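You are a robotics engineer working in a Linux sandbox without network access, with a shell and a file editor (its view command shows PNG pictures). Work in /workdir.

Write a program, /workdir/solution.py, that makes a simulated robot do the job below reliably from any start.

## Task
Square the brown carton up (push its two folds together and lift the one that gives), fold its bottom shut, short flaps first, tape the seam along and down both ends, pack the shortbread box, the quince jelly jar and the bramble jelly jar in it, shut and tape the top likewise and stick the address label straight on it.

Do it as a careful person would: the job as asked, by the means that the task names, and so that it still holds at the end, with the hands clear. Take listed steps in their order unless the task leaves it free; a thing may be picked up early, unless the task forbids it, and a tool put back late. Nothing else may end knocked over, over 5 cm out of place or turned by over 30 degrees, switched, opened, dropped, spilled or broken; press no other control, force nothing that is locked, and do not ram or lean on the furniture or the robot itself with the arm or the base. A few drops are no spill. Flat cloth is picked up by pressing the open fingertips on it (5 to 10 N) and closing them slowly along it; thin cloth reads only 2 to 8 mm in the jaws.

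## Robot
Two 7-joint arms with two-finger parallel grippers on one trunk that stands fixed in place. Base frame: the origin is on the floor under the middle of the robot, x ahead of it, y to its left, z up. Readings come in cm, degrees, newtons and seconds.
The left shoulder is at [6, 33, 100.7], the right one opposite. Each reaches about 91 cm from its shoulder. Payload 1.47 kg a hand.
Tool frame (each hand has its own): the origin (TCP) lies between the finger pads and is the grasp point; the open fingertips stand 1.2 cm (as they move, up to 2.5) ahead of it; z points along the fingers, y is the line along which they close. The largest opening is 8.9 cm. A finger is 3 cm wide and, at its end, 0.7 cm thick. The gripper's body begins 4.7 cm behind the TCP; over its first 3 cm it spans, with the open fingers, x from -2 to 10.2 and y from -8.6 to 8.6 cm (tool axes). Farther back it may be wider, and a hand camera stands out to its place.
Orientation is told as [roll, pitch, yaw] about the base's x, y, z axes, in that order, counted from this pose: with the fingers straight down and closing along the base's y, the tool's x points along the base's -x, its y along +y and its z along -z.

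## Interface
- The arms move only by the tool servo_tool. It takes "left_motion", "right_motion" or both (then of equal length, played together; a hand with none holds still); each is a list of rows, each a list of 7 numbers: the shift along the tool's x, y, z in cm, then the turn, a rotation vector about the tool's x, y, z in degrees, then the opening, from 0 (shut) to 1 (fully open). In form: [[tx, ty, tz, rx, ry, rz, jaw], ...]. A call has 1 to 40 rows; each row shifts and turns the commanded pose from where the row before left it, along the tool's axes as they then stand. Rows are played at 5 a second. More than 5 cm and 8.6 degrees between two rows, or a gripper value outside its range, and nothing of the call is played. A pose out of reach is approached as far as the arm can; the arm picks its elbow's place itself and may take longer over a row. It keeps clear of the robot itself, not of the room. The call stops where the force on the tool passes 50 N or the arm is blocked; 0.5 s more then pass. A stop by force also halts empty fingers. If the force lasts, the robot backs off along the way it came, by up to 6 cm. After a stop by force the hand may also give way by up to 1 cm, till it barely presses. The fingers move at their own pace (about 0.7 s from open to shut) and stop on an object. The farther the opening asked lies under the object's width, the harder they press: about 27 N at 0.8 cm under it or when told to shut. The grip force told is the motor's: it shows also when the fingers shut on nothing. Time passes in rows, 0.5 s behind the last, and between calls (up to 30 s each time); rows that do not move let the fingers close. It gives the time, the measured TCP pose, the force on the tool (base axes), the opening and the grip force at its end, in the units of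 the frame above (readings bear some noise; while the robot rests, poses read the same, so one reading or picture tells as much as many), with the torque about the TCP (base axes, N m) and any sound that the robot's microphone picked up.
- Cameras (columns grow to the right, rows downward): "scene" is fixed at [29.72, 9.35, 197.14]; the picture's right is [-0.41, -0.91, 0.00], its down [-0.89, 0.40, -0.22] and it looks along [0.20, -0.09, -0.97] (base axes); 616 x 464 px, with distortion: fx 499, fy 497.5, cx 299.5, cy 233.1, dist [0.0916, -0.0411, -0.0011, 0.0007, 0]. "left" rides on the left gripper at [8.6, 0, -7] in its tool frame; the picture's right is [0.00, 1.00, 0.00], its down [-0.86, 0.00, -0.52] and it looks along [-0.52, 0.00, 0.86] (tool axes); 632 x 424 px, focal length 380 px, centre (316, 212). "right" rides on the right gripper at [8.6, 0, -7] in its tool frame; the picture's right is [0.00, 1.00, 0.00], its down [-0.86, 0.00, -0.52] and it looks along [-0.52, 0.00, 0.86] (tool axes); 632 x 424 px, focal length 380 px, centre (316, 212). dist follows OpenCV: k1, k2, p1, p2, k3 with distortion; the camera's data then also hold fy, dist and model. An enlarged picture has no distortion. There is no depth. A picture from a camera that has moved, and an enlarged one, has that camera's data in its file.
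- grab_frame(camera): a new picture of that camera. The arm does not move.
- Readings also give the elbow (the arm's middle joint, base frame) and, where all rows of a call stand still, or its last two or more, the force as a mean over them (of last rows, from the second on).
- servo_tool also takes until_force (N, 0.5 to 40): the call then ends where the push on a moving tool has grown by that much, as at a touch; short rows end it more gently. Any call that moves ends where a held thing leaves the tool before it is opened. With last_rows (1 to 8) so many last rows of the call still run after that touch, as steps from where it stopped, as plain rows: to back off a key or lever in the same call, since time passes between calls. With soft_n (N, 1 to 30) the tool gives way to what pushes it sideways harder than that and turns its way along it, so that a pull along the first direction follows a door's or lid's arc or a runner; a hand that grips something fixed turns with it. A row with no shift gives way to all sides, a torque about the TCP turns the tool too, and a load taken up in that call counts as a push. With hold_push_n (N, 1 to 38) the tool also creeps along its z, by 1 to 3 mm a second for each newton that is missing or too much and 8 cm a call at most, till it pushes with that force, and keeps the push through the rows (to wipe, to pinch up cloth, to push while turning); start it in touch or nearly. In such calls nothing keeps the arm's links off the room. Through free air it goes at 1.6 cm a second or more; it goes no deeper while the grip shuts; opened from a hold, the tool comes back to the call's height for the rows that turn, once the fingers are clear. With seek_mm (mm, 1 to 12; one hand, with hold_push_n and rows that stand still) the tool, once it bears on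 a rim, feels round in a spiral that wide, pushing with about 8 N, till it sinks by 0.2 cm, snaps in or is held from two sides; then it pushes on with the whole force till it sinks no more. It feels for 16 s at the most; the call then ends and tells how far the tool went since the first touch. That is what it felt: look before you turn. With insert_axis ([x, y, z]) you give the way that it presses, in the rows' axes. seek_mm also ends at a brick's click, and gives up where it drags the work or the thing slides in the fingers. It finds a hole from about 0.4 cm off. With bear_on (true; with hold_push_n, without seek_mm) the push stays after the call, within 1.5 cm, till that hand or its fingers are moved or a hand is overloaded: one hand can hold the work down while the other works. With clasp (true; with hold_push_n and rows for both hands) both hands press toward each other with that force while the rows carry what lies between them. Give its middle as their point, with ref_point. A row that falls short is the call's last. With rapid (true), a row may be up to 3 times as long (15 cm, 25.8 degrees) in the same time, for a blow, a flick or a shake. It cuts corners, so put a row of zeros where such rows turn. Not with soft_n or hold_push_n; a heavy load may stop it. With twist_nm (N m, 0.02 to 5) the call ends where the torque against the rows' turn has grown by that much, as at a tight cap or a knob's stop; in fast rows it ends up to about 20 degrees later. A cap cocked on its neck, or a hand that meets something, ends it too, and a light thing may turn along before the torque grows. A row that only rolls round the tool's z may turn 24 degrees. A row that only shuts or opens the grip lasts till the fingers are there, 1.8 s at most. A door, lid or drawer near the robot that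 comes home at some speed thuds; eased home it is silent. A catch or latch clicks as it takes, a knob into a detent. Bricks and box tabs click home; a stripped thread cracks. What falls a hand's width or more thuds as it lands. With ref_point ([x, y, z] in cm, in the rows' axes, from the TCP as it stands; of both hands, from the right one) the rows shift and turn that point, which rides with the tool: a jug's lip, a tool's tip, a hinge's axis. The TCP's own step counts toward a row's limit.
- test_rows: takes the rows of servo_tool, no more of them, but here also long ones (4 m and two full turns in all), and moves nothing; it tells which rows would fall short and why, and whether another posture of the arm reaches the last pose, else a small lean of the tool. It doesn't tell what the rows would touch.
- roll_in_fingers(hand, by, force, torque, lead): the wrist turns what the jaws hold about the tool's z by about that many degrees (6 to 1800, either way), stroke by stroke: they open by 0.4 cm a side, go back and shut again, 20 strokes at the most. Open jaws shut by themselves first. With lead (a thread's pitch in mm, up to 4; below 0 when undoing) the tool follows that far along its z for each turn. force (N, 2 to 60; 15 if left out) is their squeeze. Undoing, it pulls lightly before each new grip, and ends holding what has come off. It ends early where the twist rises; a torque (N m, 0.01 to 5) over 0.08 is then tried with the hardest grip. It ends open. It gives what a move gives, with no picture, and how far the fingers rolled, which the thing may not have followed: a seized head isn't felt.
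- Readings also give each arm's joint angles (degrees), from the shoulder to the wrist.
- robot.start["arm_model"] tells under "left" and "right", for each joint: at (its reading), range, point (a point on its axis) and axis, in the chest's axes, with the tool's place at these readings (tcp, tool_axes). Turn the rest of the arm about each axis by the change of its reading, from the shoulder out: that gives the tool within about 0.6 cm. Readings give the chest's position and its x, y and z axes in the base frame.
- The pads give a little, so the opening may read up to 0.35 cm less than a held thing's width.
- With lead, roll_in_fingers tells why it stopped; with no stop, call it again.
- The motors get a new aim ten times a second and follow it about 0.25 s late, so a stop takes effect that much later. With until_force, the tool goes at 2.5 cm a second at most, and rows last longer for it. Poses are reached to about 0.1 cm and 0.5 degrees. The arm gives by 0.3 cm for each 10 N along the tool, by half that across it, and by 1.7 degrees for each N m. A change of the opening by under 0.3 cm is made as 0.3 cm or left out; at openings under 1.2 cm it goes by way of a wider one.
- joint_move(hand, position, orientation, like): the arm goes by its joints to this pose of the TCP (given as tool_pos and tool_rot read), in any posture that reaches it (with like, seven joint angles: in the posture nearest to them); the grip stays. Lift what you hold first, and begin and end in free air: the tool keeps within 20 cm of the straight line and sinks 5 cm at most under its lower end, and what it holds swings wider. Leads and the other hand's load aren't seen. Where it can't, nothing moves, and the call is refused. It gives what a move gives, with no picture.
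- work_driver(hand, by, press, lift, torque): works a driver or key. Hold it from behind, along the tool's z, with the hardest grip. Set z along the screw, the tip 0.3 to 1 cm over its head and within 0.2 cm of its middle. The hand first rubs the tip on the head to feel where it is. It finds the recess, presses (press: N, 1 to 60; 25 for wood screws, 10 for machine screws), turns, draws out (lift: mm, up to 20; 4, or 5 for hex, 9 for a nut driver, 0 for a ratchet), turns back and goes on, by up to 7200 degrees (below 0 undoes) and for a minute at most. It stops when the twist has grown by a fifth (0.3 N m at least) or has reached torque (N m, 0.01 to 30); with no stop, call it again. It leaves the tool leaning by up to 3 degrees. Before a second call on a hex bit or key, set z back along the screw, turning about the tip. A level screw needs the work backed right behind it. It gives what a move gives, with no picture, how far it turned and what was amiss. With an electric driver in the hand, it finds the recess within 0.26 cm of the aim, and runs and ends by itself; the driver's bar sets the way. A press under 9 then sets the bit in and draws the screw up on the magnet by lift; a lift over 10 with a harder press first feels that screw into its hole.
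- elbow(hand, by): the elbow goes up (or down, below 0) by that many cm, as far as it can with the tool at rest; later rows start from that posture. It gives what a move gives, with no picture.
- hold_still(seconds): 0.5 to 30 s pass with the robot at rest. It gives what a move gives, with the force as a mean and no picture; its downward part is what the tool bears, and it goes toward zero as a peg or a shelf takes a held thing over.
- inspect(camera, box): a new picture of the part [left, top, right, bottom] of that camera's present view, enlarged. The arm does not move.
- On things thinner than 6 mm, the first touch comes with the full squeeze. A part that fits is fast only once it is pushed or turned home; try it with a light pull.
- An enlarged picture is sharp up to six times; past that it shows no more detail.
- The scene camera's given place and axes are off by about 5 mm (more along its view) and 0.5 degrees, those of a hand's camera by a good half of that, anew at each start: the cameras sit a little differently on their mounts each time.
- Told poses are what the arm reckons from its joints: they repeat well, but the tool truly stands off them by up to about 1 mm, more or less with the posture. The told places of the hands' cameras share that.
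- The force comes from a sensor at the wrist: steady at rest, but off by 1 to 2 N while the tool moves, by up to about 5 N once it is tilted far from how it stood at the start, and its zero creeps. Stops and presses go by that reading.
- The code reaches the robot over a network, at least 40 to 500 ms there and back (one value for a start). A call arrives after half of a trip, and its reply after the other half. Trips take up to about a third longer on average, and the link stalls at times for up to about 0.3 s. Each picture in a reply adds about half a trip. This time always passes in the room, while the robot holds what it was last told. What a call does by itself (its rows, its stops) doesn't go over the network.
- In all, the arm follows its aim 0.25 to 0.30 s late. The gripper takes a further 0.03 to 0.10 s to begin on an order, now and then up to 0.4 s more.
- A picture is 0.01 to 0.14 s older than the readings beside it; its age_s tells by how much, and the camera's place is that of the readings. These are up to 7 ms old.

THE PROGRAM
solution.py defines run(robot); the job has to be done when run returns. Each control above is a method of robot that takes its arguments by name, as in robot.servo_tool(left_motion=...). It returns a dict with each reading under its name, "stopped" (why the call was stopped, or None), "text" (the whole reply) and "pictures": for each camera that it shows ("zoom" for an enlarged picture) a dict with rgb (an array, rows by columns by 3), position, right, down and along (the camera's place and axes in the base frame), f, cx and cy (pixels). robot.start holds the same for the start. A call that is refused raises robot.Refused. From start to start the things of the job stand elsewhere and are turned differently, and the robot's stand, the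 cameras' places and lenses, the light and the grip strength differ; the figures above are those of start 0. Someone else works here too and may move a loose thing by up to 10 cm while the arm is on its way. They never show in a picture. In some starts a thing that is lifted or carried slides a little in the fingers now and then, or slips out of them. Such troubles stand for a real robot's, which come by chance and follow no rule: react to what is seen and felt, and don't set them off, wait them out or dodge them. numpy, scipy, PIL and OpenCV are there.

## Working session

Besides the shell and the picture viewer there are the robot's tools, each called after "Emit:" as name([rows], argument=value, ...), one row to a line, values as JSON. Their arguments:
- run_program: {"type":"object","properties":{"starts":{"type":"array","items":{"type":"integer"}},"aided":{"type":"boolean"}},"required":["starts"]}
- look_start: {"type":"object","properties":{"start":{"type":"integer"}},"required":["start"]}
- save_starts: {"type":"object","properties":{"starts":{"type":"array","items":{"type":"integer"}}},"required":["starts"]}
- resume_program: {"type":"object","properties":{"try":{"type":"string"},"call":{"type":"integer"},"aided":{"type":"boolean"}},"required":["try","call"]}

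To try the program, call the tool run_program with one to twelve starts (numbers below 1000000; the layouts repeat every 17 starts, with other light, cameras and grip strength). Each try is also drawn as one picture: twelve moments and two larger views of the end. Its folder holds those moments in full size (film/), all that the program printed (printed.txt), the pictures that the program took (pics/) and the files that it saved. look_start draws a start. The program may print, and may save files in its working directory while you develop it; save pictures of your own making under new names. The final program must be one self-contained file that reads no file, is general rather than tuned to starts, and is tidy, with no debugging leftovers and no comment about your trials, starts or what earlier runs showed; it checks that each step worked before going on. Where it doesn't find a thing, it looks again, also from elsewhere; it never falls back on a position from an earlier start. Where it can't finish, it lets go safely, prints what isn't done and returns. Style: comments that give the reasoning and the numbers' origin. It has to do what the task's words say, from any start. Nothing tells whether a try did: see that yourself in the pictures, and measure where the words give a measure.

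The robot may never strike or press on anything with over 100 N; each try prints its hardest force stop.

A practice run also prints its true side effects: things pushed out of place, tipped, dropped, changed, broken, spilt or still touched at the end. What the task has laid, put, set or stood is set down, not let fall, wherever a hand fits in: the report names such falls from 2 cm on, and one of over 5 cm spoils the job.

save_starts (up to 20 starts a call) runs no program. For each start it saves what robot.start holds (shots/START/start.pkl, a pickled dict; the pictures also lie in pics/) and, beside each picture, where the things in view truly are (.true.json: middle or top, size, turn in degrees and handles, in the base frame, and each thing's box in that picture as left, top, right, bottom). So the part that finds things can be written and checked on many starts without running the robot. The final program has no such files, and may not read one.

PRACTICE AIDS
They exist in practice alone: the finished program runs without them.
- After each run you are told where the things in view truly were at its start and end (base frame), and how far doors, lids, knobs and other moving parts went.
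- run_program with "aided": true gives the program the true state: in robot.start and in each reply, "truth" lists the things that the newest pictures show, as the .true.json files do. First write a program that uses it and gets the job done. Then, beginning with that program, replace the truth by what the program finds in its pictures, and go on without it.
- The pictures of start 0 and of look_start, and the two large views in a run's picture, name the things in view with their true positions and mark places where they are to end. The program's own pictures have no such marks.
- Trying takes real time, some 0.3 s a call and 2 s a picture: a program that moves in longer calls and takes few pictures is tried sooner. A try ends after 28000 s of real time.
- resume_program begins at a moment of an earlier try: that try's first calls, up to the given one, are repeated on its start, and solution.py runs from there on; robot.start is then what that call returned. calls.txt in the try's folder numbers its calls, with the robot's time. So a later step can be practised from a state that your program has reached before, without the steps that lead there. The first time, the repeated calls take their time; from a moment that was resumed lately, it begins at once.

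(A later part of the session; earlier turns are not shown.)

Emit:
run_program(starts=[0,1,2,3,5,14], aided=true)

```text
start 0: the program crashed; ended at 651 s after 322 calls; force stops 0; side effects: none; picture: runs/066_start0/film.png
truly, at the start (base frame, cm): brown carton middle [69.4, 10.8, 74.2], turned -93.0 degrees; shortbread box middle [64.6, 41.2, 76.2], turned -163.0 degrees; brown carton inside top [65.5, 11.0, 80.3], turned -93.0 degrees; quince jelly jar middle [55.6, 31.9, 77.0], turned -65.0 degrees; bramble jelly jar middle [71.6, 27.9, 77.0], turned -4.0 degrees; address label middle [62.9, -43.2, 81.5], turned -75.0 degrees; brown carton back bottom flap middle [61.3, -0.9, 75.0], turned to 0.0 degrees (shut 90.0, open 0.0); brown carton back wall middle [68.9, -1.2, 75.0], turned to 178.0 degrees (shut 90.0, open 0.0); brown carton front bottom flap middle [61.8, 11.1, 74.2], turned to 0.0 degrees (shut 90.0, open 0.0); brown carton left bottom flap middle [62.4, 15.6, 74.8], turned to 0.0 degrees (shut 90.0, open 0.0); red tape gun middle [71.9, -23.8, 76.9], turned 5.0 degrees; brown carton back top flap middle [76.5, -1.5, 75.0], turned to 0.0 degrees (shut 90.0, open 0.0)
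truly, at the end (base frame, cm): brown carton middle [66.2, 4.5, 78.7], turned -90.0 degrees; shortbread box middle [60.1, 1.5, 76.8], turned -180.0 degrees; quince jelly jar middle [63.1, 7.4, 77.5], turned -82.0 degrees; bramble jelly jar middle [56.8, 7.3, 77.5], turned -179.0 degrees; address label middle [62.9, -43.2, 81.5], turned -75.0 degrees; brown carton back top flap middle [53.9, 4.5, 86.4], turned to 1.0 degrees (shut 90.0, open 0.0); brown carton left top flap middle [60.1, 15.3, 86.0], turned to -1.5 degrees (shut 90.0, open 0.0); brown carton front top flap middle [66.2, 4.5, 86.4], turned to 0.1 degrees (shut 90.0, open 0.0); brown carton right top flap middle [60.0, -6.3, 86.0], turned to -1.5 degrees (shut 90.0, open 0.0); brown carton back wall middle [53.9, 4.5, 78.7], turned to 90.4 degrees (shut 90.0, open 0.0); brown carton left wall middle [60.1, 15.2, 78.7], turned to 89.6 degrees (shut 90.0, open 0.0); brown carton right wall middle [60.0, -6.2, 78.7], turned to 89.6 degrees (shut 90.0, open 0.0); brown carton back bottom flap middle [56.9, 4.5, 74.2], turned to 90.1 degrees (shut 90.0, open 0.0); brown carton left bottom flap middle [60.1, 12.1, 74.5], turned to 89.8 degrees (shut 90.0, open 0.0); brown carton front bottom flap middle [63.2, 4.5, 74.2], turned to 90.2 degrees (shut 90.0, open 0.0); brown carton right bottom flap middle [60.0, -3.1, 74.6], turned to 89.8 degrees (shut 90.0, open 0.0)
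truly, parts that move: brown carton back bottom flap turns from 90 (shut) to 0 (open) degrees: 0 at the start, 0 to 91.2 on the way, 90.1 at the end; brown carton back wall turns from 90 (shut) to 0 (open) degrees: 178 at the start, 45 to 178 on the way, 90.4 at the end; brown carton front bottom flap turns from 90 (shut) to 0 (open) degrees: 0 at the start, 0 to 90.5 on the way, 90.2 at the end; brown carton left bottom flap turns from 90 (shut) to 0 (open) degrees: 0 at the start, 0 to 113.9 on the way, 89.8 at the end; brown carton back top flap turns from 90 (shut) to 0 (open) degrees: 0 at the start, -6.1 to 3.7 on the way, 1 at the end; brown carton left wall turns from 90 (shut) to 0 (open) degrees: 2 at the start, 2 to 135 on the way, 89.6 at the end; brown carton left top flap turns from 90 (shut) to 0 (open) degrees: 0 at the start, -2.2 to 0 on the way, -1.5 at the end; brown carton right bottom flap turns from 90 (shut) to 0 (open) degrees: -0 at the start, -0 to 114.1 on the way, 89.8 at the end
Traceback (most recent call last):
  File "solution.py", line 1544, in run
    SPY = Spy(robot); _run(SPY); log('===== end', SPY.n)
                      ~~~~^^^^^
  File "solution.py", line 1458, in run
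    step()
    ~~~~^^
  File "solution.py", line 1535, in g
    f()
    ~^^
  File "solution.py", line 1440, in pack_all
    self.achieve(lambda: good not in self.goods and self.is_packed(good), lambda: self.pack(good))
    ~~~~~~~~~~~~^^^^^^^^^^^^^^^^^^^^^^^^^^^^^^^^^^^^^^^^^^^^^^^^^^^^^^^^^^^^^^^^^^^^^^^^^^^^^^^^^^
  File "solution.py", line 707, in achieve
    action()
    ~~~~~~^^
  File "solution.py", line 1440, in <lambda>
    self.achieve(lambda: good not in self.goods and self.is_packed(good), lambda: self.pack(good))
                                                                                  ~~~~~~~~~^^^^^^
  File "solution.py", line 892, in pack
    if self.extra_lean(good, self.goods[good].at) > 1:
                             ~~~~~~~~~~^^^^^^
KeyError: Good(name='bramble jelly jar', shape=Shape(colour='blue', bodies=<function <genexpr>.<lambda> at 0x7fa9e1d8a020>, level=5.5, period=0, form=(), slack=()), width=4.5, height=6.0, radius=2.6, lean=8, slot=(-3.3, -2.95, 0))

start 1: the program ran to its end; ended at 1360 s after 657 calls; force stops 0; side effects: none; picture: runs/066_start1/film.png
truly, at the start (base frame, cm): brown carton middle [61.6, 18.0, 74.2], turned -82.0 degrees; shortbread box middle [65.6, 47.2, 76.2], turned 8.0 degrees; brown carton inside top [57.7, 17.4, 80.3], turned -82.0 degrees; quince jelly jar middle [61.3, 36.7, 77.0], turned 139.0 degrees; bramble jelly jar middle [77.8, 28.8, 77.0], turned 150.0 degrees; address label middle [61.9, -36.2, 81.5], turned -78.0 degrees; brown carton back bottom flap middle [55.7, 5.0, 75.0], turned to 0.0 degrees (shut 90.0, open 0.0); brown carton back wall middle [63.2, 6.1, 75.0], turned to 178.0 degrees (shut 90.0, open 0.0); brown carton front bottom flap middle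 [54.0, 16.9, 74.2], turned to 0.0 degrees (shut 90.0, open 0.0); brown carton back top flap middle [70.8, 7.1, 75.0], turned to 0.0 degrees (shut 90.0, open 0.0); red tape gun middle [71.9, -18.8, 76.9], turned 5.0 degrees; brown carton left bottom flap middle [53.8, 21.4, 74.8], turned to 0.0 degrees (shut 90.0, open 0.0); label stand middle [64.5, -35.6, 77.7], turned -78.0 degrees; brown carton left wall middle [60.9, 22.4, 74.8], turned to 2.0 degrees (shut 90.0, open 0.0)
truly, at the end (base frame, cm): brown carton middle [66.4, 9.5, 78.7], turned -90.0 degrees; shortbread box middle [60.3, 6.5, 76.8], turned 0.0 degrees; brown carton inside top [60.2, 9.5, 74.8], turned -90.0 degrees; quince jelly jar middle [63.0, 12.4, 77.5], turned 136.0 degrees; bramble jelly jar middle [57.1, 12.3, 77.5], turned -27.0 degrees; address label middle [61.9, -36.2, 81.5], turned -78.0 degrees; brown carton left top flap middle [60.2, 20.3, 86.0], turned to -1.5 degrees (shut 90.0, open 0.0); brown carton back top flap middle [54.1, 9.5, 86.4], turned to 1.2 degrees (shut 90.0, open 0.0); brown carton left wall middle [60.2, 20.2, 78.7], turned to 89.6 degrees (shut 90.0, open 0.0); brown carton back wall middle [54.0, 9.5, 78.7], turned to 90.4 degrees (shut 90.0, open 0.0); brown carton right top flap middle [60.2, -1.2, 86.0], turned to -0.8 degrees (shut 90.0, open 0.0); label stand middle [64.5, -35.6, 77.7], turned -78.0 degrees; brown carton left bottom flap middle [60.2, 17.1, 74.5], turned to 89.7 degrees (shut 90.0, open 0.0); brown carton front top flap middle [66.4, 9.5, 86.4], turned to 0.2 degrees (shut 90.0, open 0.0); brown carton back bottom flap middle [57.1, 9.5, 74.2], turned to 90.0 degrees (shut 90.0, open 0.0); brown carton right wall middle [60.2, -1.2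, 78.7], turned to 89.6 degrees (shut 90.0, open 0.0)
truly, parts that move: brown carton back bottom flap turns from 90 (shut) to 0 (open) degrees: 0 at the start, 0 to 90.9 on the way, 90 at the end; brown carton back wall turns from 90 (shut) to 0 (open) degrees: 178 at the start, 45 to 178 on the way, 90.4 at the end; brown carton front bottom flap turns from 90 (shut) to 0 (open) degrees: 0 at the start, 0 to 90.5 on the way, 90.1 at the end; brown carton back top flap turns from 90 (shut) to 0 (open) degrees: 0 at the start, -1 to 2.5 on the way, 1.2 at the end; brown carton left bottom flap turns from 90 (shut) to 0 (open) degrees: 0 at the start, 0 to 114.2 on the way, 89.7 at the end; brown carton left wall turns from 90 (shut) to 0 (open) degrees: 2 at the start, 2 to 135 on the way, 89.6 at the end; brown carton left top flap turns from 90 (shut) to 0 (open) degrees: 0 at the start, -2.7 to 0 on the way, -1.5 at the end; brown carton front top flap turns from 90 (shut) to 0 (open) degrees: 0 at the start, -0.9 to 5.1 on the way, 0.2 at the end
Stopped, since it did not come out right. Not done: folding the top, taping the top, sticking the label on.

start 2: the program ran to its end; ended at 255 s after 106 calls; force stops 0; side effects: none; picture: runs/066_start2/film.png
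truly, at the start (base frame, cm): brown carton middle [59.8, 9.5, 74.2], turned -94.0 degrees; shortbread box middle [62.1, 31.8, 76.2], turned -88.0 degrees; brown carton inside top [55.9, 9.8, 80.3], turned -94.0 degrees; quince jelly jar middle [70.6, 38.7, 77.0], turned -37.0 degrees; bramble jelly jar middle [71.6, 25.7, 77.0], turned 85.0 degrees; address label middle [65.9, -41.1, 81.5], turned -65.0 degrees; brown carton back bottom flap middle [51.3, -1.9, 75.0], turned to 0.0 degrees (shut 90.0, open 0.0); brown carton back wall middle [58.9, -2.4, 75.0], turned to 178.0 degrees (shut 90.0, open 0.0); brown carton left bottom flap middle [52.9, 14.6, 74.8], turned to 0.0 degrees (shut 90.0, open 0.0); brown carton front bottom flap middle [52.2, 10.1, 74.2], turned to 0.0 degrees (shut 90.0, open 0.0); brown carton back top flap middle [66.5, -3.0, 75.0], turned to 0.0 degrees (shut 90.0, open 0.0); brown carton left wall middle [60.2, 14.0, 74.8], turned to 2.0 degrees (shut 90.0, open 0.0)
truly, at the end (base frame, cm): brown carton middle [53.8, -16.3, 84.7], turned -73.0 degrees; shortbread box middle [60.7, 43.4, 76.2], turned -89.0 degrees; brown carton inside top [59.7, -14.5, 88.6], turned -73.0 degrees; quince jelly jar middle [70.6, 38.7, 77.0], turned -37.0 degrees; bramble jelly jar middle [71.6, 25.7, 77.0], turned 85.0 degrees; address label middle [65.9, -41.1, 81.5], turned -65.0 degrees; brown carton front bottom flap middle [53.8, -16.3, 92.3], turned to 0.2 degrees (shut 90.0, open 0.0); brown carton right bottom flap middle [62.6, -23.8, 91.6], turned to 25.5 degrees (shut 90.0, open 0.0); brown carton right wall middle [62.9, -25.1, 84.7], turned to 86.3 degrees (shut 90.0, open 0.0); brown carton left bottom flap middle [56.8, -5.2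, 91.8], turned to 10.1 degrees (shut 90.0, open 0.0); brown carton back bottom flap middle [65.9, -13.4, 92.3], turned to -1.4 degrees (shut 90.0, open 0.0); brown carton front top flap middle [53.8, -16.3, 77.0], turned to 0.9 degrees (shut 90.0, open 0.0); brown carton left wall middle [56.6, -4.7, 84.6], turned to 86.3 degrees (shut 90.0, open 0.0); brown carton back wall middle [65.8, -13.4, 84.7], turned to 93.7 degrees (shut 90.0, open 0.0); brown carton right top flap middle [62.9, -25.1, 77.4], turned to 0.2 degrees (shut 90.0, open 0.0); brown carton left top flap middle [56.6, -4.7, 77.4], turned to -0.0 degrees (shut 90.0, open 0.0)
truly, parts that move: brown carton back bottom flap turns from 90 (shut) to 0 (open) degrees: 0 at the start, -1.4 to 0 on the way, -1.4 at the end; brown carton back wall turns from 90 (shut) to 0 (open) degrees: 178 at the start, 45 to 178 on the way, 93.7 at the end; brown carton left bottom flap turns from 90 (shut) to 0 (open) degrees: 0 at the start, 0 to 10.1 on the way, 10.1 at the end; brown carton front bottom flap turns from 90 (shut) to 0 (open) degrees: 0 at the start, 0 to 0.2 on the way, 0.2 at the end; brown carton back top flap turns from 90 (shut) to 0 (open) degrees: 0 at the start, -0.4 to 0.1 on the way, -0.1 at the end; brown carton left wall turns from 90 (shut) to 0 (open) degrees: 2 at the start, 2 to 135 on the way, 86.3 at the end; brown carton left top flap turns from 90 (shut) to 0 (open) degrees: 0 at the start, 0 to 0 on the way, -0 at the end; brown carton front top flap turns from 90 (shut) to 0 (open) degrees: 0 at the start, 0 to 0.9 on the way, 0.9 at the end
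Stopped, since it did not come out right. Not done: folding the bottom, taping the bottom, packing, folding the top, taping the top, sticking the label on.

start 3: the program ran to its end; ended at 117 s after 59 calls; force stops 0; side effects: none; picture: runs/066_start3/film.png
truly, at the start (base frame, cm): brown carton middle [65.5, 6.9, 74.2], turned -107.0 degrees; shortbread box middle [72.4, 39.2, 76.2], turned 94.0 degrees; brown carton inside top [61.7, 8.0, 80.3], turned -107.0 degrees; quince jelly jar middle [64.6, 28.5, 77.0], turned -107.0 degrees; bramble jelly jar middle [76.4, 27.5, 77.0], turned -69.0 degrees; address label middle [65.5, -38.3, 81.5], turned -100.0 degrees; brown carton right bottom flap middle [53.7, -6.7, 74.4], turned to -0.0 degrees (shut 90.0, open 0.0); brown carton back bottom flap middle [54.6, -2.3, 75.0], turned to 0.0 degrees (shut 90.0, open 0.0); brown carton right wall middle [60.6, -8.9, 74.4], turned to 2.0 degrees (shut 90.0, open 0.0); brown carton back wall middle [61.9, -4.6, 75.0], turned to 178.0 degrees (shut 90.0, open 0.0); brown carton back top flap middle [69.2, -6.8, 75.0], turned to 0.0 degrees (shut 90.0, open 0.0); brown carton front bottom flap middle [58.2, 9.1, 74.2], turned to 0.0 degrees (shut 90.0, open 0.0); red tape gun middle [71.9, -23.8, 76.9], turned 5.0 degrees; label stand middle [68.1, -38.8, 77.7], turned -100.0 degrees; brown carton left bottom flap middle [59.9, 13.3, 74.8], turned to 0.0 degrees (shut 90.0, open 0.0)
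truly, at the end (base frame, cm): brown carton middle [62.1, 6.3, 74.2], turned -95.0 degrees; shortbread box middle [72.4, 39.2, 76.2], turned 94.0 degrees; brown carton inside top [58.2, 6.6, 80.3], turned -95.0 degrees; quince jelly jar middle [61.6, 36.0, 77.0], turned -107.0 degrees; bramble jelly jar middle [76.4, 27.5, 77.0], turned -69.0 degrees; address label middle [65.5, -38.3, 81.5], turned -100.0 degrees; brown carton right bottom flap middle [53.5, -9.6, 74.4], turned to -0.0 degrees (shut 90.0, open 0.0); brown carton left bottom flap middle [55.3, 11.4, 74.8], turned to 0.0 degrees (shut 90.0, open 0.0); brown carton back bottom flap middle [53.5, -5.0, 75.0], turned to 0.0 degrees (shut 90.0, open 0.0); brown carton back wall middle [61.1, -5.7, 75.0], turned to 178.0 degrees (shut 90.0, open 0.0); label stand middle [68.1, -38.8, 77.7], turned -100.0 degrees; brown carton front bottom flap middle [54.5, 6.9, 74.2], turned to 0.1 degrees (shut 90.0, open 0.0); brown carton left wall middle [62.5, 10.8, 74.8], turned to 2.0 degrees (shut 90.0, open 0.0); red tape gun middle [71.9, -23.8, 76.9], turned 5.0 degrees; brown carton back top flap middle [68.7, -6.3, 75.0], turned to 0.0 degrees (shut 90.0, open 0.0); brown carton left top flap middle [69.7, 10.2, 74.8], turned to 0.0 degrees (shut 90.0, open 0.0)
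truly, parts that move: brown carton right bottom flap turns from 90 (shut) to 0 (open) degrees: -0 at the start, -0 to -0 on the way, -0 at the end; brown carton back bottom flap turns from 90 (shut) to 0 (open) degrees: 0 at the start, 0 to 0 on the way, 0 at the end; brown carton right wall turns from 90 (shut) to 0 (open) degrees: 2 at the start, 2 to 2 on the way, 2 at the end; brown carton back wall turns from 90 (shut) to 0 (open) degrees: 178 at the start, 178 to 178 on the way, 178 at the end; brown carton back top flap turns from 90 (shut) to 0 (open) degrees: 0 at the start, 0 to 0 on the way, 0 at the end; brown carton front bottom flap turns from 90 (shut) to 0 (open) degrees: 0 at the start, 0 to 0.1 on the way, 0.1 at the end; brown carton left bottom flap turns from 90 (shut) to 0 (open) degrees: 0 at the start, 0 to 0 on the way, 0 at the end; brown carton left wall turns from 90 (shut) to 0 (open) degrees: 2 at the start, 2 to 2 on the way, 2 at the end
Stopped, since it did not come out right. Not done: squaring the carton, folding the bottom, taping the bottom, packing, folding the top, taping the top, sticking the label on.

start 5: the program ran to its end; ended at 1379 s after 656 calls; force stops 0; side effects: none; picture: runs/066_start5/film.png
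truly, at the start (base frame, cm): brown carton middle [65.4, -17.5, 74.2], turned -130.0 degrees; shortbread box middle [69.1, 5.6, 76.2], turned -119.0 degrees; brown carton inside top [62.4, -14.9, 80.3], turned -130.0 degrees; quince jelly jar middle [58.1, 1.5, 77.0], turned -50.0 degrees; bramble jelly jar middle [57.8, 17.1, 77.0], turned -154.0 degrees; address label middle [65.4, -68.9, 81.5], turned -94.0 degrees; brown carton left bottom flap middle [62.8, -9.4, 74.8], turned to 0.0 degrees (shut 90.0, open 0.0); brown carton front bottom flap middle [59.5, -12.6, 74.2], turned to 0.0 degrees (shut 90.0, open 0.0); brown carton right bottom flap middle [49.2, -25.4, 74.4], turned to -0.0 degrees (shut 90.0, open 0.0); brown carton back bottom flap middle [51.8, -21.7, 75.0], turned to 0.0 degrees (shut 90.0, open 0.0); brown carton right wall middle [54.7, -30.1, 74.4], turned to 2.0 degrees (shut 90.0, open 0.0); brown carton back wall middle [57.7, -26.6, 75.0], turned to 178.0 degrees (shut 90.0, open 0.0); brown carton left wall middle [68.3, -14.0, 74.8], turned to 2.0 degrees (shut 90.0, open 0.0); brown carton right top flap middle [60.3, -34.8, 74.4], turned to -0.0 degrees (shut 90.0, open 0.0); brown carton back top flap middle [63.5, -31.6, 75.0], turned to 0.0 degrees (shut 90.0, open 0.0); brown carton left top flap middle [73.8, -18.7, 74.8], turned to 0.0 degrees (shut 90.0, open 0.0)
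truly, at the end (base frame, cm): brown carton middle [67.8, -5.1, 78.7], turned -90.0 degrees; address label middle [58.7, -5.0, 83.5], turned 0.0 degrees; brown carton right top flap middle [61.6, -12.7, 82.9], turned to 89.7 degrees (shut 90.0, open 0.0); brown carton right wall middle [61.6, -15.7, 78.7], turned to 89.6 degrees (shut 90.0, open 0.0); brown carton back top flap middle [58.5, -5.0, 83.3], turned to 90.1 degrees (shut 90.0, open 0.0); brown carton back wall middle [55.5, -5.0, 78.7], turned to 90.4 degrees (shut 90.0, open 0.0); brown carton front top flap middle [64.8, -5.0, 83.3], turned to 90.1 degrees (shut 90.0, open 0.0); brown carton left top flap middle [61.7, 2.6, 82.9], turned to 89.7 degrees (shut 90.0, open 0.0); brown carton left wall middle [61.7, 5.6, 78.7], turned to 89.6 degrees (shut 90.0, open 0.0)
truly, parts that move: brown carton left bottom flap turns from 90 (shut) to 0 (open) degrees: 0 at the start, 0 to 113.6 on the way, 89.6 at the end; brown carton front bottom flap turns from 90 (shut) to 0 (open) degrees: 0 at the start, -0.1 to 90.5 on the way, 90 at the end; brown carton right bottom flap turns from 90 (shut) to 0 (open) degrees: -0 at the start, -0 to 114 on the way, 89.6 at the end; brown carton back bottom flap turns from 90 (shut) to 0 (open) degrees: 0 at the start, -0.6 to 91 on the way, 90 at the end; brown carton right wall turns from 90 (shut) to 0 (open) degrees: 2 at the start, 2 to 90.8 on the way, 89.6 at the end; brown carton back wall turns from 90 (shut) to 0 (open) degrees: 178 at the start, 45 to 178 on the way, 90.4 at the end; brown carton left wall turns from 90 (shut) to 0 (open) degrees: 2 at the start, 2 to 135 on the way, 89.6 at the end; brown carton right top flap turns from 90 (shut) to 0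 (open) degrees: -0 at the start, -1 to 114.6 on the way, 89.7 at the end
The carton is packed, taped and labelled.

start 14: the program ran to its end; ended at 286 s after 142 calls; force stops 0; side effects: none; picture: runs/066_start14/film.png
truly, at the start (base frame, cm): brown carton middle [62.9, -3.2, 74.2], turned -96.0 degrees; shortbread box middle [78.1, 17.1, 76.2], turned 78.0 degrees; brown carton inside top [59.0, -2.8, 80.3], turned -96.0 degrees; quince jelly jar middle [58.7, 18.5, 77.0], turned -88.0 degrees; bramble jelly jar middle [56.5, 30.4, 77.0], turned 97.0 degrees; address label middle [73.0, -49.1, 81.5], turned -88.0 degrees; brown carton back bottom flap middle [54.0, -14.3, 75.0], turned to 0.0 degrees (shut 90.0, open 0.0); brown carton back wall middle [61.6, -15.1, 75.0], turned to 178.0 degrees (shut 90.0, open 0.0); brown carton front bottom flap middle [55.3, -2.3, 74.2], turned to 0.0 degrees (shut 90.0, open 0.0); brown carton left bottom flap middle [56.2, 2.1, 74.8], turned to 0.0 degrees (shut 90.0, open 0.0); brown carton back top flap middle [69.2, -16.0, 75.0], turned to 0.0 degrees (shut 90.0, open 0.0); brown carton left wall middle [63.4, 1.3, 74.8], turned to 2.0 degrees (shut 90.0, open 0.0); brown carton front top flap middle [70.5, -4.0, 74.2], turned to 0.0 degrees (shut 90.0, open 0.0); brown carton left top flap middle [70.6, 0.5, 74.8], turned to 0.0 degrees (shut 90.0, open 0.0)
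truly, at the end (base frame, cm): brown carton middle [65.2, -2.0, 74.2], turned -97.0 degrees; shortbread box middle [73.9, 33.1, 76.2], turned 77.0 degrees; brown carton inside top [61.2, -1.5, 80.3], turned -97.0 degrees; quince jelly jar middle [64.4, 26.4, 77.0], turned -88.0 degrees; bramble jelly jar middle [56.5, 30.4, 77.0], turned 97.0 degrees; address label middle [73.0, -49.1, 81.5], turned -88.0 degrees; brown carton right bottom flap middle [56.1, -15.5, 78.8], turned to -0.0 degrees (shut 90.0, open 0.0); brown carton back bottom flap middle [56.6, -8.8, 83.7], turned to 0.0 degrees (shut 90.0, open 0.0); brown carton right wall middle [63.3, -16.5, 78.8], turned to 49.4 degrees (shut 90.0, open 0.0); brown carton back wall middle [64.1, -9.7, 83.7], turned to 130.6 degrees (shut 90.0, open 0.0); brown carton right top flap middle [70.4, -17.4, 78.8], turned to -0.0 degrees (shut 90.0, open 0.0); brown carton back top flap middle [71.7, -10.7, 83.7], turned to 0.0 degrees (shut 90.0, open 0.0); brown carton left bottom flap middle [58.9, 5.6, 79.1], turned to 0.0 degrees (shut 90.0, open 0.0); brown carton front bottom flap middle [57.6, -1.0, 74.2], turned to 0.2 degrees (shut 90.0, open 0.0); red tape gun middle [71.9, -33.8, 76.9], turned 5.0 degrees; brown carton left wall middle [66.0, 4.7, 79.1], turned to 49.4 degrees (shut 90.0, open 0.0)
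truly, parts that move: brown carton back bottom flap turns from 90 (shut) to 0 (open) degrees: 0 at the start, 0 to 0 on the way, 0 at the end; brown carton back wall turns from 90 (shut) to 0 (open) degrees: 178 at the start, 45 to 178 on the way, 130.6 at the end; brown carton front bottom flap turns from 90 (shut) to 0 (open) degrees: 0 at the start, 0 to 0.2 on the way, 0.2 at the end; brown carton left bottom flap turns from 90 (shut) to 0 (open) degrees: 0 at the start, 0 to 0 on the way, 0 at the end; brown carton back top flap turns from 90 (shut) to 0 (open) degrees: 0 at the start, 0 to 0 on the way, 0 at the end; brown carton left wall turns from 90 (shut) to 0 (open) degrees: 2 at the start, 2 to 135 on the way, 49.4 at the end; brown carton front top flap turns from 90 (shut) to 0 (open) degrees: 0 at the start, 0 to 0.2 on the way, 0.2 at the end; brown carton left top flap turns from 90 (shut) to 0 (open) degrees: 0 at the start, 0 to 0 on the way, 0 at the end
Stopped, since the hands did not get hold of the carton. Not done: folding the bottom, taping the bottom, packing, folding the top, taping the top, sticking the label on.
```

```bash
cd /workdir; sed -i 's#^d=.*#d=/workdir/runs/${1/:/_start}; [ -d "$d" ] || d=$(ls -d /workdir/runs/$1* | tail -1)#' src/lg
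python - <<'EOF'
s=open('/workdir/src/mk').read()
s=s.replace("d, n = a[5:].split(':'); d = glob.glob(f'/workdir/runs/{d}*')[0];","*d, n = a[5:].split(':'); d = glob.glob('/workdir/runs/' + ('_start'.join(d) if len(d) > 1 else d[0] + '*'))[0];")
open('/workdir/src/mk','w').write(s)
EOF
for s in 0 1 2 3 5 14; do echo "## $s"; src/lg 066:$s "HELD|!!|REFUSED|leant|reach|blocked|limit|thud|left the tool" | cut -c1-190 | head -14; done
```

```text
## 0
   HELD 16 quince jelly jar [-0.1, 0.0, 3.7] tilt 0 [56.9, 49.4, 85.0] -65.0
46 [97] square:997 L 62.5,9.2,76.8 F 0,0,-0 w4.5 R 62.2,-14.2,88.2 F 0,-2,1 w3.3 stopped in row 6 (right hand): the held thing left the tool
78 [194] fold_long_flaps:1140 L 60.8,13.9,92.0 F 1,-1,3 w6.8 R 60.9,-4.5,92.0 F 0,0,4 w7.0 stopped in row 9 (left hand): the held thing left the tool
82 [202] fold_long_flaps:1140 L 60.9,14.4,91.8 F -1,1,2 w3.8 R 61.1,-4.9,91.8 F -0,-0,2 w3.8 stopped in row 8 (right hand): the held thing left the tool
91 [217] fold_long_flaps:1146 R 58.0,-3.9,91.8 F -1,-1,3 w8.6 stopped in row 6 (left hand): the held thing left the tool
93 [222] fold_long_flaps:1148 L 59.7,13.3,92.3 F 1,0,6 w6.6 R 60.1,-4.0,92.4 F 0,-0,5 w6.6 stopped in row 8 (left hand): the held thing left the tool
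   HELD 123 red tape gun [-6.6, 1.7, 0.4, 2.8, 0.0, 0.4] tilt 1 [71.8, -23.7, 102.7] 5.0
171 [351] run_tape:1281 L 54.9,11.3,97.4 F -0,0,0 w4.4 stopped in row 3 (left hand): the held thing left the tool
   HELD 267 shortbread box [0.1, 0.1, 2.8] tilt 0 [60.1, 3.0, 94.6] -180.0
   HELD 289 quince jelly jar [-0.5, 0.1, 3.7] tilt 0 [63.0, 7.5, 78.8] -83.0
   HELD 310 bramble jelly jar [-0.3, 0.0, 3.6] tilt 1 [58.3, 6.0, 95.3] -179.0
317 [647] is_packed:876 L 55.4,7.0,101.4 F -0,0,-0 w8.9 left hand out of reach, approached as far as the arm can: row 9 (row 9: joint 7 at its end (1 is at the shoulder); short by 0.3 cm and
319 [648] see_carton:660 L 55.3,7.1,101.4 F -0,0,0 w8.9 R 44.9,-29.9,110.8 F 0,0,-0 w8.9 left hand out of reach, approached as far as the arm can: row 1 (row 1: joint 7 at its end (1 is at t
## 1
   HELD 16 quince jelly jar [-0.8, -0.1, 3.5] tilt 0 [69.8, 35.5, 79.0] 139.0
46 [105] square:997 L 61.7,14.2,76.8 F 1,1,-0 w4.4 R 62.4,-9.7,88.1 F 1,-1,0 w3.5 stopped in row 5 (right hand): the held thing left the tool
52 [118] square:1003 R 61.9,-3.1,85.7 F 2,0,2 w3.5 stopped in row 3 (right hand): the held thing left the tool
79 [211] fold_long_flaps:1140 L 60.7,19.7,91.8 F -0,-1,5 w7.0 R 60.9,1.4,92.1 F 5,-0,1 w6.9 stopped in row 9 (left hand): the held thing left the tool
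91 [237] fold_long_flaps:1146 R 58.0,2.1,91.7 F 2,-2,2 w8.7 stopped in row 6 (left hand): the held thing left the tool
95 [245] fold_long_flaps:1148 L 59.9,19.8,91.5 F 1,-0,6 w4.1 R 60.4,1.5,91.6 F 2,-0,1 w4.0 stopped in row 2 (right hand): the held thing left the tool
   HELD 123 red tape gun [-6.5, 1.6, 0.3, 2.8, -0.0, 0.3] tilt 0 [71.8, -18.8, 102.8] 5.0
172 [400] run_tape:1281 L 54.3,15.8,97.5 F -0,-0,0 w4.4 stopped in row 3 (left hand): the held thing left the tool
176 [414] run_tape:1284 R 47.4,25.3,103.7 F 2,-1,2 w2.2 right hand out of reach, approached as far as the arm can: row 26 (row 26: joint 1, 5 at its end (1 is at the shoulder); short by 0.6 
191 [436] run_tape:1292 R 47.4,25.3,103.8 F 2,-1,-1 w2.2 right hand out of reach, approached as far as the arm can: row 1 (row 1: joint 1, 5 at its end (1 is at the shoulder); short by 0.6 c
193 [437] run_tape:1294 R 47.4,25.3,103.8 F 2,-0,-0 w2.2 right hand out of reach, approached as far as the arm can: row 1 (row 1: joint 1, 5 at its end (1 is at the shoulder); short by 0.4 c
203 [447] run_tape:1297 R 47.3,25.3,102.5 F 2,0,3 w2.2 right hand out of reach, approached as far as the arm can: row 4 (row 4: joint 1, 5 at its end (1 is at the shoulder); short by 0.7 cm 
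211 [454] run_tape:1297 R 47.3,25.2,101.2 F 2,-0,3 w2.4 right hand out of reach, approached as far as the arm can: row 3 (row 3: joint 1, 5 at its end (1 is at the shoulder); short by 0.4 cm
   HELD 212 red tape gun [-6.3, 2.1, 0.2, 2.9, -0.2, 0.3] tilt 90 [51.4, 20.0, 100.4] -54.0
## 2
15 [36] park:803 L 60.2,43.9,81.1 F -0,-1,0 w3.8 stopped in row 8 (left hand): the held thing left the tool
   HELD 16 shortbread box [4.1, -0.6, 4.9] tilt 0 [60.9, 39.8, 76.2] -88.0
!!  Dropped the left hand lost what it held ['park:803', 'go:509', 'move:1550', 'move:495']
   HELD 31 shortbread box [-0.6, -0.0, 2.8] tilt 0 [60.6, 43.5, 78.2] -89.0
61 [129] square:997 L 61.4,9.3,76.8 F -0,1,0 w4.4 R 60.8,-14.8,88.2 F -0,-1,1 w3.3 stopped in row 5 (right hand): the held thing left the tool
66 [141] square:1003 R 60.6,-10.2,86.8 F 0,-0,2 w3.6 stopped in row 3 (right hand): the held thing left the tool
70 [146] square:1005 R 60.8,-8.3,85.9 F -0,-0,2 w3.5 stopped in row 3 (right hand): the held thing left the tool
!!  Failed it did not come out right ['g:1535', 'fold_bottom:1430', 'fold_shut:1155', 'achieve:712']
## 3
   HELD 16 quince jelly jar [-0.5, -0.1, 3.6] tilt 0 [61.5, 36.0, 79.0] -107.0
!!  Failed it did not come out right ['attempt:718', 'first_look:1415', 'lay_out:1412', 'achieve:712']
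## 5
   HELD 20 bramble jelly jar [-0.9, -0.0, 3.5] tilt 0 [57.6, 26.6, 79.0] -154.0
27 [52] hover:832 L 69.0,6.8,99.5 F 0,0,-0 w8.9 left hand out of reach, approached as far as the arm can: row 9 (row 9: the arm is stretched; short by 1.3 cm and 3.0 degrees)
   HELD 34 shortbread box [-0.1, -0.0, 2.7] tilt 0 [73.4, 21.5, 78.3] -118.0
41 [76] hover:836 L 73.3,21.5,99.1 F 0,-0,0 w8.8 left hand out of reach, approached as far as the arm can: row 3 (row 3: the arm is stretched; short by 1.1 cm and 0.0 degrees)
!!  Setback the fingers missed the quince jelly jar ['achieve:707', '<lambda>:796', 'park:799', 'pick:852']
   HELD 68 quince jelly jar [-0.6, 0.0, 3.6] tilt 0 [65.4, 30.0, 84.8] -50.0
106 [220] square:997 L 62.3,-2.7,76.8 F 0,1,0 w4.5 R 60.7,-26.6,88.2 F -0,-1,1 w3.5 stopped in row 5 (right hand): the held thing left the tool
111 [232] square:1003 R 60.8,-22.5,86.9 F -0,-1,2 w3.5 stopped in row 3 (right hand): the held thing left the tool
139 [317] fold_long_flaps:1140 L 61.1,5.3,91.9 F 1,0,5 w6.9 R 61.2,-12.8,91.8 F -0,0,5 w7.1 stopped in row 9 (right hand): the held thing left the tool
151 [341] fold_long_flaps:1146 R 58.1,-12.4,91.7 F -2,-1,3 w8.7 stopped in row 6 (left hand): the held thing left the tool
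153 [346] fold_long_flaps:1148 L 60.1,4.9,92.3 F -0,0,4 w6.6 R 59.9,-12.6,92.2 F -1,-1,4 w6.6 stopped in row 8 (left hand): the held thing left the tool
   HELD 183 red tape gun [-6.4, 1.7, 0.4, 2.9, -0.0, 0.4] tilt 1 [71.7, -53.7, 102.7] 4.0
225 [483] run_tape:1281 L 55.6,6.3,98.0 F 0,-0,0 w4.4 heard: rip stopped in row 3 (left hand): the held thing left the tool
318 [685] hover:832 L 73.2,21.3,100.4 F 0,-1,0 w8.9 left hand out of reach, approached as far as the arm can: row 10 (row 10: the arm is stretched; short by 0.8 cm and 2.0 degrees)
## 14
   HELD 16 quince jelly jar [-0.1, -0.1, 3.4] tilt 0 [64.4, 26.4, 79.0] -88.0
29 [51] park:803 L 78.1,17.4,80.3 F 0,-0,-2 w5.2 left hand out of reach, approached as far as the arm can: row 2 (row 2: the arm is stretched; short by 0.7 cm and 3.0 degrees)
   HELD 30 shortbread box [0.4, 0.2, 2.9] tilt 7 [78.0, 17.0, 77.4] 78.0
35 [64] hover:832 L 74.9,29.4,94.4 F 1,0,-0 w8.9 left hand out of reach, approached as far as the arm can: row 13 (row 13: joint 7 at its end (1 is at the shoulder); short by 0.5 cm and 7.0 
36 [65] hover:834 L 74.8,29.3,94.3 F 0,0,-0 w8.9 left hand out of reach, approached as far as the arm can: row 1 (row 1: joint 7 at its end (1 is at the shoulder); short by 0.6 cm and 7.0 de
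38 [67] hover:834 L 74.8,29.3,94.3 F 0,0,-0 w8.9 left hand out of reach, approached as far as the arm can: row 1 (row 1: joint 7 at its end (1 is at the shoulder); short by 0.6 cm and 7.0 de
40 [69] hover:834 L 74.6,29.3,94.2 F 0,0,-0 w8.9 left hand out of reach, approached as far as the arm can: row 1 (row 1: joint 7 at its end (1 is at the shoulder); short by 0.6 cm and 7.0 de
42 [71] pick:847 L 74.7,29.2,94.1 F 0,-0,-0 w7.6 left hand out of reach, approached as far as the arm can: row 1 (row 1: joint 7 at its end (1 is at the shoulder); short by 0.8 cm and 7.0 de
43 [72] pick:848 L 74.5,29.2,94.0 F 0,0,0 w7.6 left hand out of reach, approached as far as the arm can: row 1 (row 1: joint 7 at its end (1 is at the shoulder); short by 0.8 cm and 5.0 degr
!!  Setback the fingers missed the shortbread box ['achieve:707', '<lambda>:796', 'park:799', 'pick:852']
46 [75] withdraw:735 L 74.5,29.3,94.7 F 0,0,0 w8.8 left hand out of reach, approached as far as the arm can: row 1 (row 1: joint 7 at its end (1 is at the shoulder); short by 1.2 cm and 0.0 
50 [86] hover:832 L 74.6,25.6,99.8 F 0,-0,0 w8.8 left hand out of reach, approached as far as the arm can: row 10 (row 10: the arm is stretched; short by 1.2 cm and 3.0 degrees)
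95 [171] square:997 L 62.6,-0.6,76.8 F 1,1,0 w4.4 R 61.3,-23.7,88.0 F -0,-2,2 w3.6 stopped in row 6 (right hand): the held thing left the tool
103 [184] square:1005 R 61.4,-18.1,85.8 F 0,-0,1 w3.5 stopped in row 3 (right hand): the held thing left the tool
```

```bash
cd /workdir; echo "## 1"; src/lg 066:1 120 176 j | grep -E " R " | sed -E 's/ (heard|right hand).*//; s/ F [-0-9,]+ w[0-9.]+//' | awk 'NR<8 || NR%4==0' | cut -c1-120;  src/lg 066:1 "=====|FIT|TRUE|!!" | tail -12 | cut -c1-150; src/lg 066:1 640 657 | cut -c1-150
```

```text
## 1
120 [312] pick_gun:1189 R 65.5,-21.1,77.2 j 5,40,7,93,-7,47,-170
121 [314] pick_gun:1190 R 65.5,-21.1,77.2 j 5,40,7,93,-7,47,-170
122 [318] pick_gun:1197 R 65.5,-21.0,103.1 j 4,28,11,69,-6,84,-171
124 [328] pick_gun:1198 R 61.0,-25.0,111.7 j 16,-14,-7,128,-24,20,27
125 [330] pick_gun:1198 R 62.0,-25.0,114.0 j 2,-14,8,131,-160,28,164
135 [349] run_tape:1261 R 80.9,-21.6,107.9 j 138,-78,-95,66,-170,-12,137
137 [352] run_tape:1262 R 81.5,-21.4,92.9 j 138,-94,-100,68,-149,-11,118
139 [355] run_tape:1263 R 80.5,-20.0,92.9 j 136,-96,-97,73,-151,-6,116
147 [362] bear:1241 R 79.9,-19.4,93.0 j 135,-98,-96,76,-152,-4,115
155 [370] run_tape:1271 R 79.2,-19.5,96.3 j 133,-101,-90,79,-154,-4,112
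162 [388] bear:1241 R 69.0,-4.8,111.1 j 132,-74,-86,105,-164,23,91
170 [398] run_tape:1275 R 60.3,7.6,111.4 j 143,-66,-85,115,-163,43,90
   FIT card lv4.9 [90, 0, 55] -> [60.17, 10.78] -89.7 [90.0, 0.0, 55.0, 2.0, 43.0, 90.0, 90.0, 90.0, 90.0] m0.61
   FIT card lv4.9 [90, 0, 0] -> [60.19, 9.32] -89.6 [90.0, 0.0, 3.0, 2.0, -3.0, 90.0, 90.0, 90.0, 90.0] m0.91
   FIT card lv4.9 [90, 0, 55] -> [60.17, 10.59] -89.7 [90.0, 12.0, 55.0, 2.0, 10.0, 90.0, 90.0, 90.0, 90.0] m0.63
   TRUE [66.4, 9.5, 78.7] -90.0 90 bbf=90 bw=90 fbf=90 lbf=90 lw=90 rw=90
   FIT card lv4.9 [90, 0, 0] -> [60.18, 9.31] -89.6 [90.0, 0.0, 4.0, 2.0, -4.0, 90.0, 90.0, 90.0, 90.0] m0.90
   FIT card lv4.9 [90, 0, 55] -> [60.19, 9.35] -89.5 [90.0, 0.0, 55.0, 2.0, -3.0, 90.0, 90.0, 90.0, 90.0] m0.71
   TRUE [66.4, 9.5, 78.7] -90.0 90 bbf=90 bw=90 fbf=90 lbf=90 lw=90 rw=90
   FIT card lv4.9 [90, 0, 0] -> [60.18, 9.28] -89.6 [90.0, 0.0, 4.0, 2.0, -4.0, 90.0, 90.0, 90.0, 90.0] m0.90
   FIT card lv4.9 [90, 0, 55] -> [60.18, 9.27] -89.6 [91.0, 0.0, 55.0, 2.0, 55.0, 90.0, 90.0, 90.0, 90.0] m0.63
   TRUE [66.4, 9.5, 78.7] -90.0 90 bbf=90 bw=90 fbf=90 lbf=90 lw=90 rw=90
!!  Failed it did not come out right ['g:1535', '<lambda>:1448', 'fold_shut:1155', 'achieve:712']
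===== end 657
640 PIC v640_left see_carton:660
641 PIC v641_right see_carton:660
   FIT card lv4.9 [90, 0, 0] -> [60.19, 9.32] -89.6 [90.0, 0.0, 3.0, 2.0, -3.0, 90.0, 90.0, 90.0, 90.0] m0.91
   FIT card lv4.9 [90, 0, 55] -> [60.17, 10.59] -89.7 [90.0, 12.0, 55.0, 2.0, 10.0, 90.0, 90.0, 90.0, 90.0] m0.63
   TRUE [66.4, 9.5, 78.7] -90.0 90 bbf=90 bw=90 fbf=90 lbf=90 lw=90 rw=90
642 [1332] fold_short_flaps:1093 L 55.8,12.8,100.8 F -0,-2,1 w0.0 R 45.7,-26.2,109.4 F 1,-1,0 w0.0 left hand out of reach, approached as far as the ar
643 [1333] fold_short_flaps:1094 L 55.8,12.9,100.7 F -0,-2,1 w0.0 R 46.0,-26.3,109.3 F 1,-1,0 w0.0 left hand out of reach, approached as far as the ar
644 [1334] fold_short_flaps:1095 L 55.9,13.0,100.6 F -0,-1,0 w0.0 R 45.9,-26.2,109.2 F 1,-0,1 w0.0 left hand out of reach, approached as far as the ar
645 [1336] fold_short_flaps:1096 L 55.8,13.0,100.5 F -0,-2,1 w0.0 R 45.4,-26.2,109.5 F 1,-1,0 w0.0 left hand out of reach, approached as far as the ar
646 [1337] see_carton:660 L 55.8,13.0,100.5 F -0,-2,1 w8.9 R 44.5,-27.3,109.6 F 2,-1,0 w8.9 left hand out of reach, approached as far as the arm can: 
647 PIC v647_left see_carton:660
648 PIC v648_right see_carton:660
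   FIT card lv4.9 [90, 0, 0] -> [60.18, 9.31] -89.6 [90.0, 0.0, 4.0, 2.0, -4.0, 90.0, 90.0, 90.0, 90.0] m0.90
   FIT card lv4.9 [90, 0, 55] -> [60.19, 9.35] -89.5 [90.0, 0.0, 55.0, 2.0, -3.0, 90.0, 90.0, 90.0, 90.0] m0.71
   TRUE [66.4, 9.5, 78.7] -90.0 90 bbf=90 bw=90 fbf=90 lbf=90 lw=90 rw=90
649 [1343] fold_short_flaps:1093 L 55.8,13.1,100.5 F -0,-2,1 w0.0 R 45.7,-25.8,108.9 F 1,-1,1 w0.0 left hand out of reach, approached as far as the ar
650 [1344] fold_short_flaps:1094 L 55.9,13.2,100.3 F -0,-1,1 w0.0 R 45.9,-25.7,108.6 F 1,-1,0 w0.0 left hand out of reach, approached as far as the ar
651 [1345] fold_short_flaps:1095 L 55.9,13.3,100.2 F -0,-2,1 w0.0 R 45.9,-25.7,108.5 F 1,-1,1 w0.0 left hand out of reach, approached as far as the ar
652 [1346] fold_short_flaps:1096 L 55.9,13.5,100.1 F -0,-2,1 w0.0 R 45.3,-25.8,108.9 F 1,-1,0 w0.0 left hand out of reach, approached as far as the ar
653 [1348] see_carton:660 L 55.9,13.4,100.1 F -0,-1,0 w8.9 R 44.4,-26.8,108.9 F 2,-1,0 w8.9 left hand out of reach, approached as far as the arm can: 
654 PIC v654_left see_carton:660
655 PIC v655_right see_carton:660
   FIT card lv4.9 [90, 0, 0] -> [60.18, 9.28] -89.6 [90.0, 0.0, 4.0, 2.0, -4.0, 90.0, 90.0, 90.0, 90.0] m0.90
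   FIT card lv4.9 [90, 0, 55] -> [60.18, 9.27] -89.6 [91.0, 0.0, 55.0, 2.0, 55.0, 90.0, 90.0, 90.0, 90.0] m0.63
   TRUE [66.4, 9.5, 78.7] -90.0 90 bbf=90 bw=90 fbf=90 lbf=90 lw=90 rw=90
!!  Failed it did not come out right ['g:1535', '<lambda>:1448', 'fold_shut:1155', 'achieve:712']
656 [1357] ready:548 L 45.0,30.0,100.0 F -0,-2,1 w8.9
657 [1360] ready:548 R 45.0,-25.0,99.9 F 1,-1,0 w8.9
===== end 657
```

```bash
cd /workdir; echo "## 2"; src/lg 066:2 "=====|FIT card|TRUE|!!" | tail -22 | cut -c1-130; echo "## 3";  src/lg 066:3 "FIT card|TRUE|!!|place_flat" | tail -22 | cut -c1-110
```

```text
## 2
   FIT card lv6.5 [88, 0, 0] -> [60.78, -3.49] -91.4 [82.0, -0.0, 1.0, 0.0, -0.0, 0.0, 0.0, -1.0, -0.0] m0.96
   TRUE [60.9, -3.4, 74.2] -91.0 0 bw=98 lw=82 rw=82
===== 2 folding the bottom call 74
   FIT card lv6.5 [88, 0, 0] -> [60.78, -3.49] -91.4 [82.0, -0.0, 1.0, 0.0, -0.0, 0.0, 0.0, -1.0, -0.0] m0.96
   FIT card lv10.6 [90, 0, 0] -> [56.52, -3.29] -90.8 [90.0, 0.0, 0.0, -14.0, -9.0, -1.0, -1.0, 0.0, 1.0] m0.35
   FIT card lv6.5 [88, 0, 0] -> [64.37, 4.9] -89.8 [92.0, 1.0, -0.0, 0.0, -1.0, 0.0, 0.0, 7.0, 0.0] m0.54
   FIT card lv10.6 [90, 0, 0] -> [60.22, 5.0] -89.9 [89.0, 1.0, -0.0, 2.0, 1.0, 0.0, -1.0, 0.0, 1.0] m0.95
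   TRUE [54.0, 4.9, 84.6] -90.0 90 bw=90 lw=90 rw=90
   FIT card lv10.6 [90, 0, 0] -> [60.22, 5.0] -89.9 [89.0, 1.0, -0.0, 2.0, 1.0, 0.0, -1.0, 0.0, 1.0] m0.95
   FIT card lv10.6 [90, 0, 0] -> [60.22, 5.0] -89.9 [89.0, 1.0, -0.0, 2.0, 1.0, 0.0, -1.0, 0.0, 1.0] m0.95
   FIT card lv10.6 [90, 0, 55] -> [60.23, 4.97] -89.9 [89.0, 1.0, 55.0, 2.0, 55.0, -0.0, -1.0, 0.0, 1.0] m0.68
   FIT card lv10.6 [90, 0, 0] -> [60.41, -1.54] -87.7 [86.0, 0.0, 7.0, 1.0, 8.0, 0.0, 1.0, 0.0, -0.0] m0.92
   FIT card lv10.6 [90, 0, 55] -> [60.42, -1.52] -87.6 [86.0, 0.0, 55.0, 2.0, 55.0, 0.0, 1.0, 0.0, -0.0] m0.79
   TRUE [54.2, -1.2, 84.6] -88.0 90 bw=95 lbf=8 lw=85 rbf=25 rw=85
   FIT card lv10.6 [90, 0, 0] -> [60.82, -7.95] -85.4 [85.0, 0.0, 8.0, 0.0, 10.0, 1.0, 1.0, 0.0, -1.0] m0.89
   FIT card lv10.6 [90, 0, 55] -> [60.83, -7.96] -85.3 [85.0, 0.0, 51.0, 0.0, 55.0, 1.0, 1.0, 0.0, -1.0] m0.77
   TRUE [54.6, -7.9, 84.6] -85.0 90 bw=96 lbf=10 lw=84 rbf=26 rw=84
   FIT card lv10.6 [90, 0, 0] -> [59.82, -14.83] -72.6 [87.0, 0.0, -12.0, -0.0, 10.0, 0.0, 0.0, 0.0, -0.0] m0.81
   FIT card lv10.6 [90, 0, 55] -> [59.79, -14.84] -72.4 [87.0, 1.0, 54.0, -1.0, 55.0, 0.0, 1.0, 0.0, -0.0] m0.73
   TRUE [53.8, -16.3, 84.7] -73.0 90 bw=94 lbf=10 lw=86 rbf=26 rw=86
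!!  Failed it did not come out right ['g:1535', 'fold_bottom:1430', 'fold_shut:1155', 'achieve:712']
===== end 106
## 3
30 [56] place_flat:936 L 61.1,-0.2,90.3 F 0,-0,1 w8.9
   FIT card lv0.7 [2, 0, 0] -> [62.23, 5.96] -97.3 [3.0, -0.0, -0.0, 0.0, 0.0, 0.0, -0.0, -0.0, -0.0] m0.93
   TRUE [62.4, 6.3, 74.2] -97.0 0 bw=178
35 [66] place_flat:930 R 61.2,0.2,85.1 F -0,0,0 w8.9
36 [70] place_flat:931 R 61.1,0.3,76.8 F -1,0,1 w8.9 stopped in row 19 (right hand): the force on the tool cha
37 [72] place_flat:934 R 61.2,0.2,76.8 F -0,1,5 w8.9
38 [74] place_flat:936 R 61.0,-0.0,90.4 F -1,-0,0 w8.9
   FIT card lv0.7 [2, 0, 0] -> [62.2, 5.87] -96.3 [3.0, -0.0, -0.0, 0.0, 0.0, 0.0, -0.0, -0.0, -0.0] m0.94
   TRUE [62.3, 6.2, 74.2] -96.0 0 bw=178
43 [83] place_flat:930 R 61.2,-0.1,85.0 F -1,0,0 w8.9
44 [88] place_flat:931 R 61.3,-0.1,76.8 F -0,0,1 w8.9 stopped in row 19 (right hand): the force on the tool ch
45 [90] place_flat:934 R 61.3,-0.0,76.8 F 0,0,5 w8.9
46 [92] place_flat:936 R 61.0,-0.2,90.4 F -1,-0,0 w8.9
   FIT card lv0.7 [2, 0, 0] -> [62.13, 5.9] -95.8 [3.0, -0.0, -0.0, 0.0, 0.0, 0.0, -0.0, -0.0, -0.0] m0.94
   TRUE [62.2, 6.3, 74.2] -95.0 0 bw=178
51 [101] place_flat:930 R 61.3,-0.2,85.0 F -0,-0,0 w8.9
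52 [106] place_flat:931 R 61.3,-0.2,76.8 F -1,-0,2 w8.9 stopped in row 19 (right hand): the force on the tool 
53 [108] place_flat:934 R 61.4,-0.2,76.8 F 1,1,5 w8.9
54 [109] place_flat:936 R 61.2,-0.3,90.4 F -1,-0,0 w8.9
   FIT card lv0.7 [2, 0, 0] -> [61.99, 5.9] -95.3 [3.0, -0.0, -0.0, 0.0, 0.0, 0.0, -0.0, -0.0, -0.0] m0.94
   TRUE [62.1, 6.3, 74.2] -95.0 0 bw=178
!!  Failed it did not come out right ['attempt:718', 'first_look:1415', 'lay_out:1412', 'achieve:712']
```

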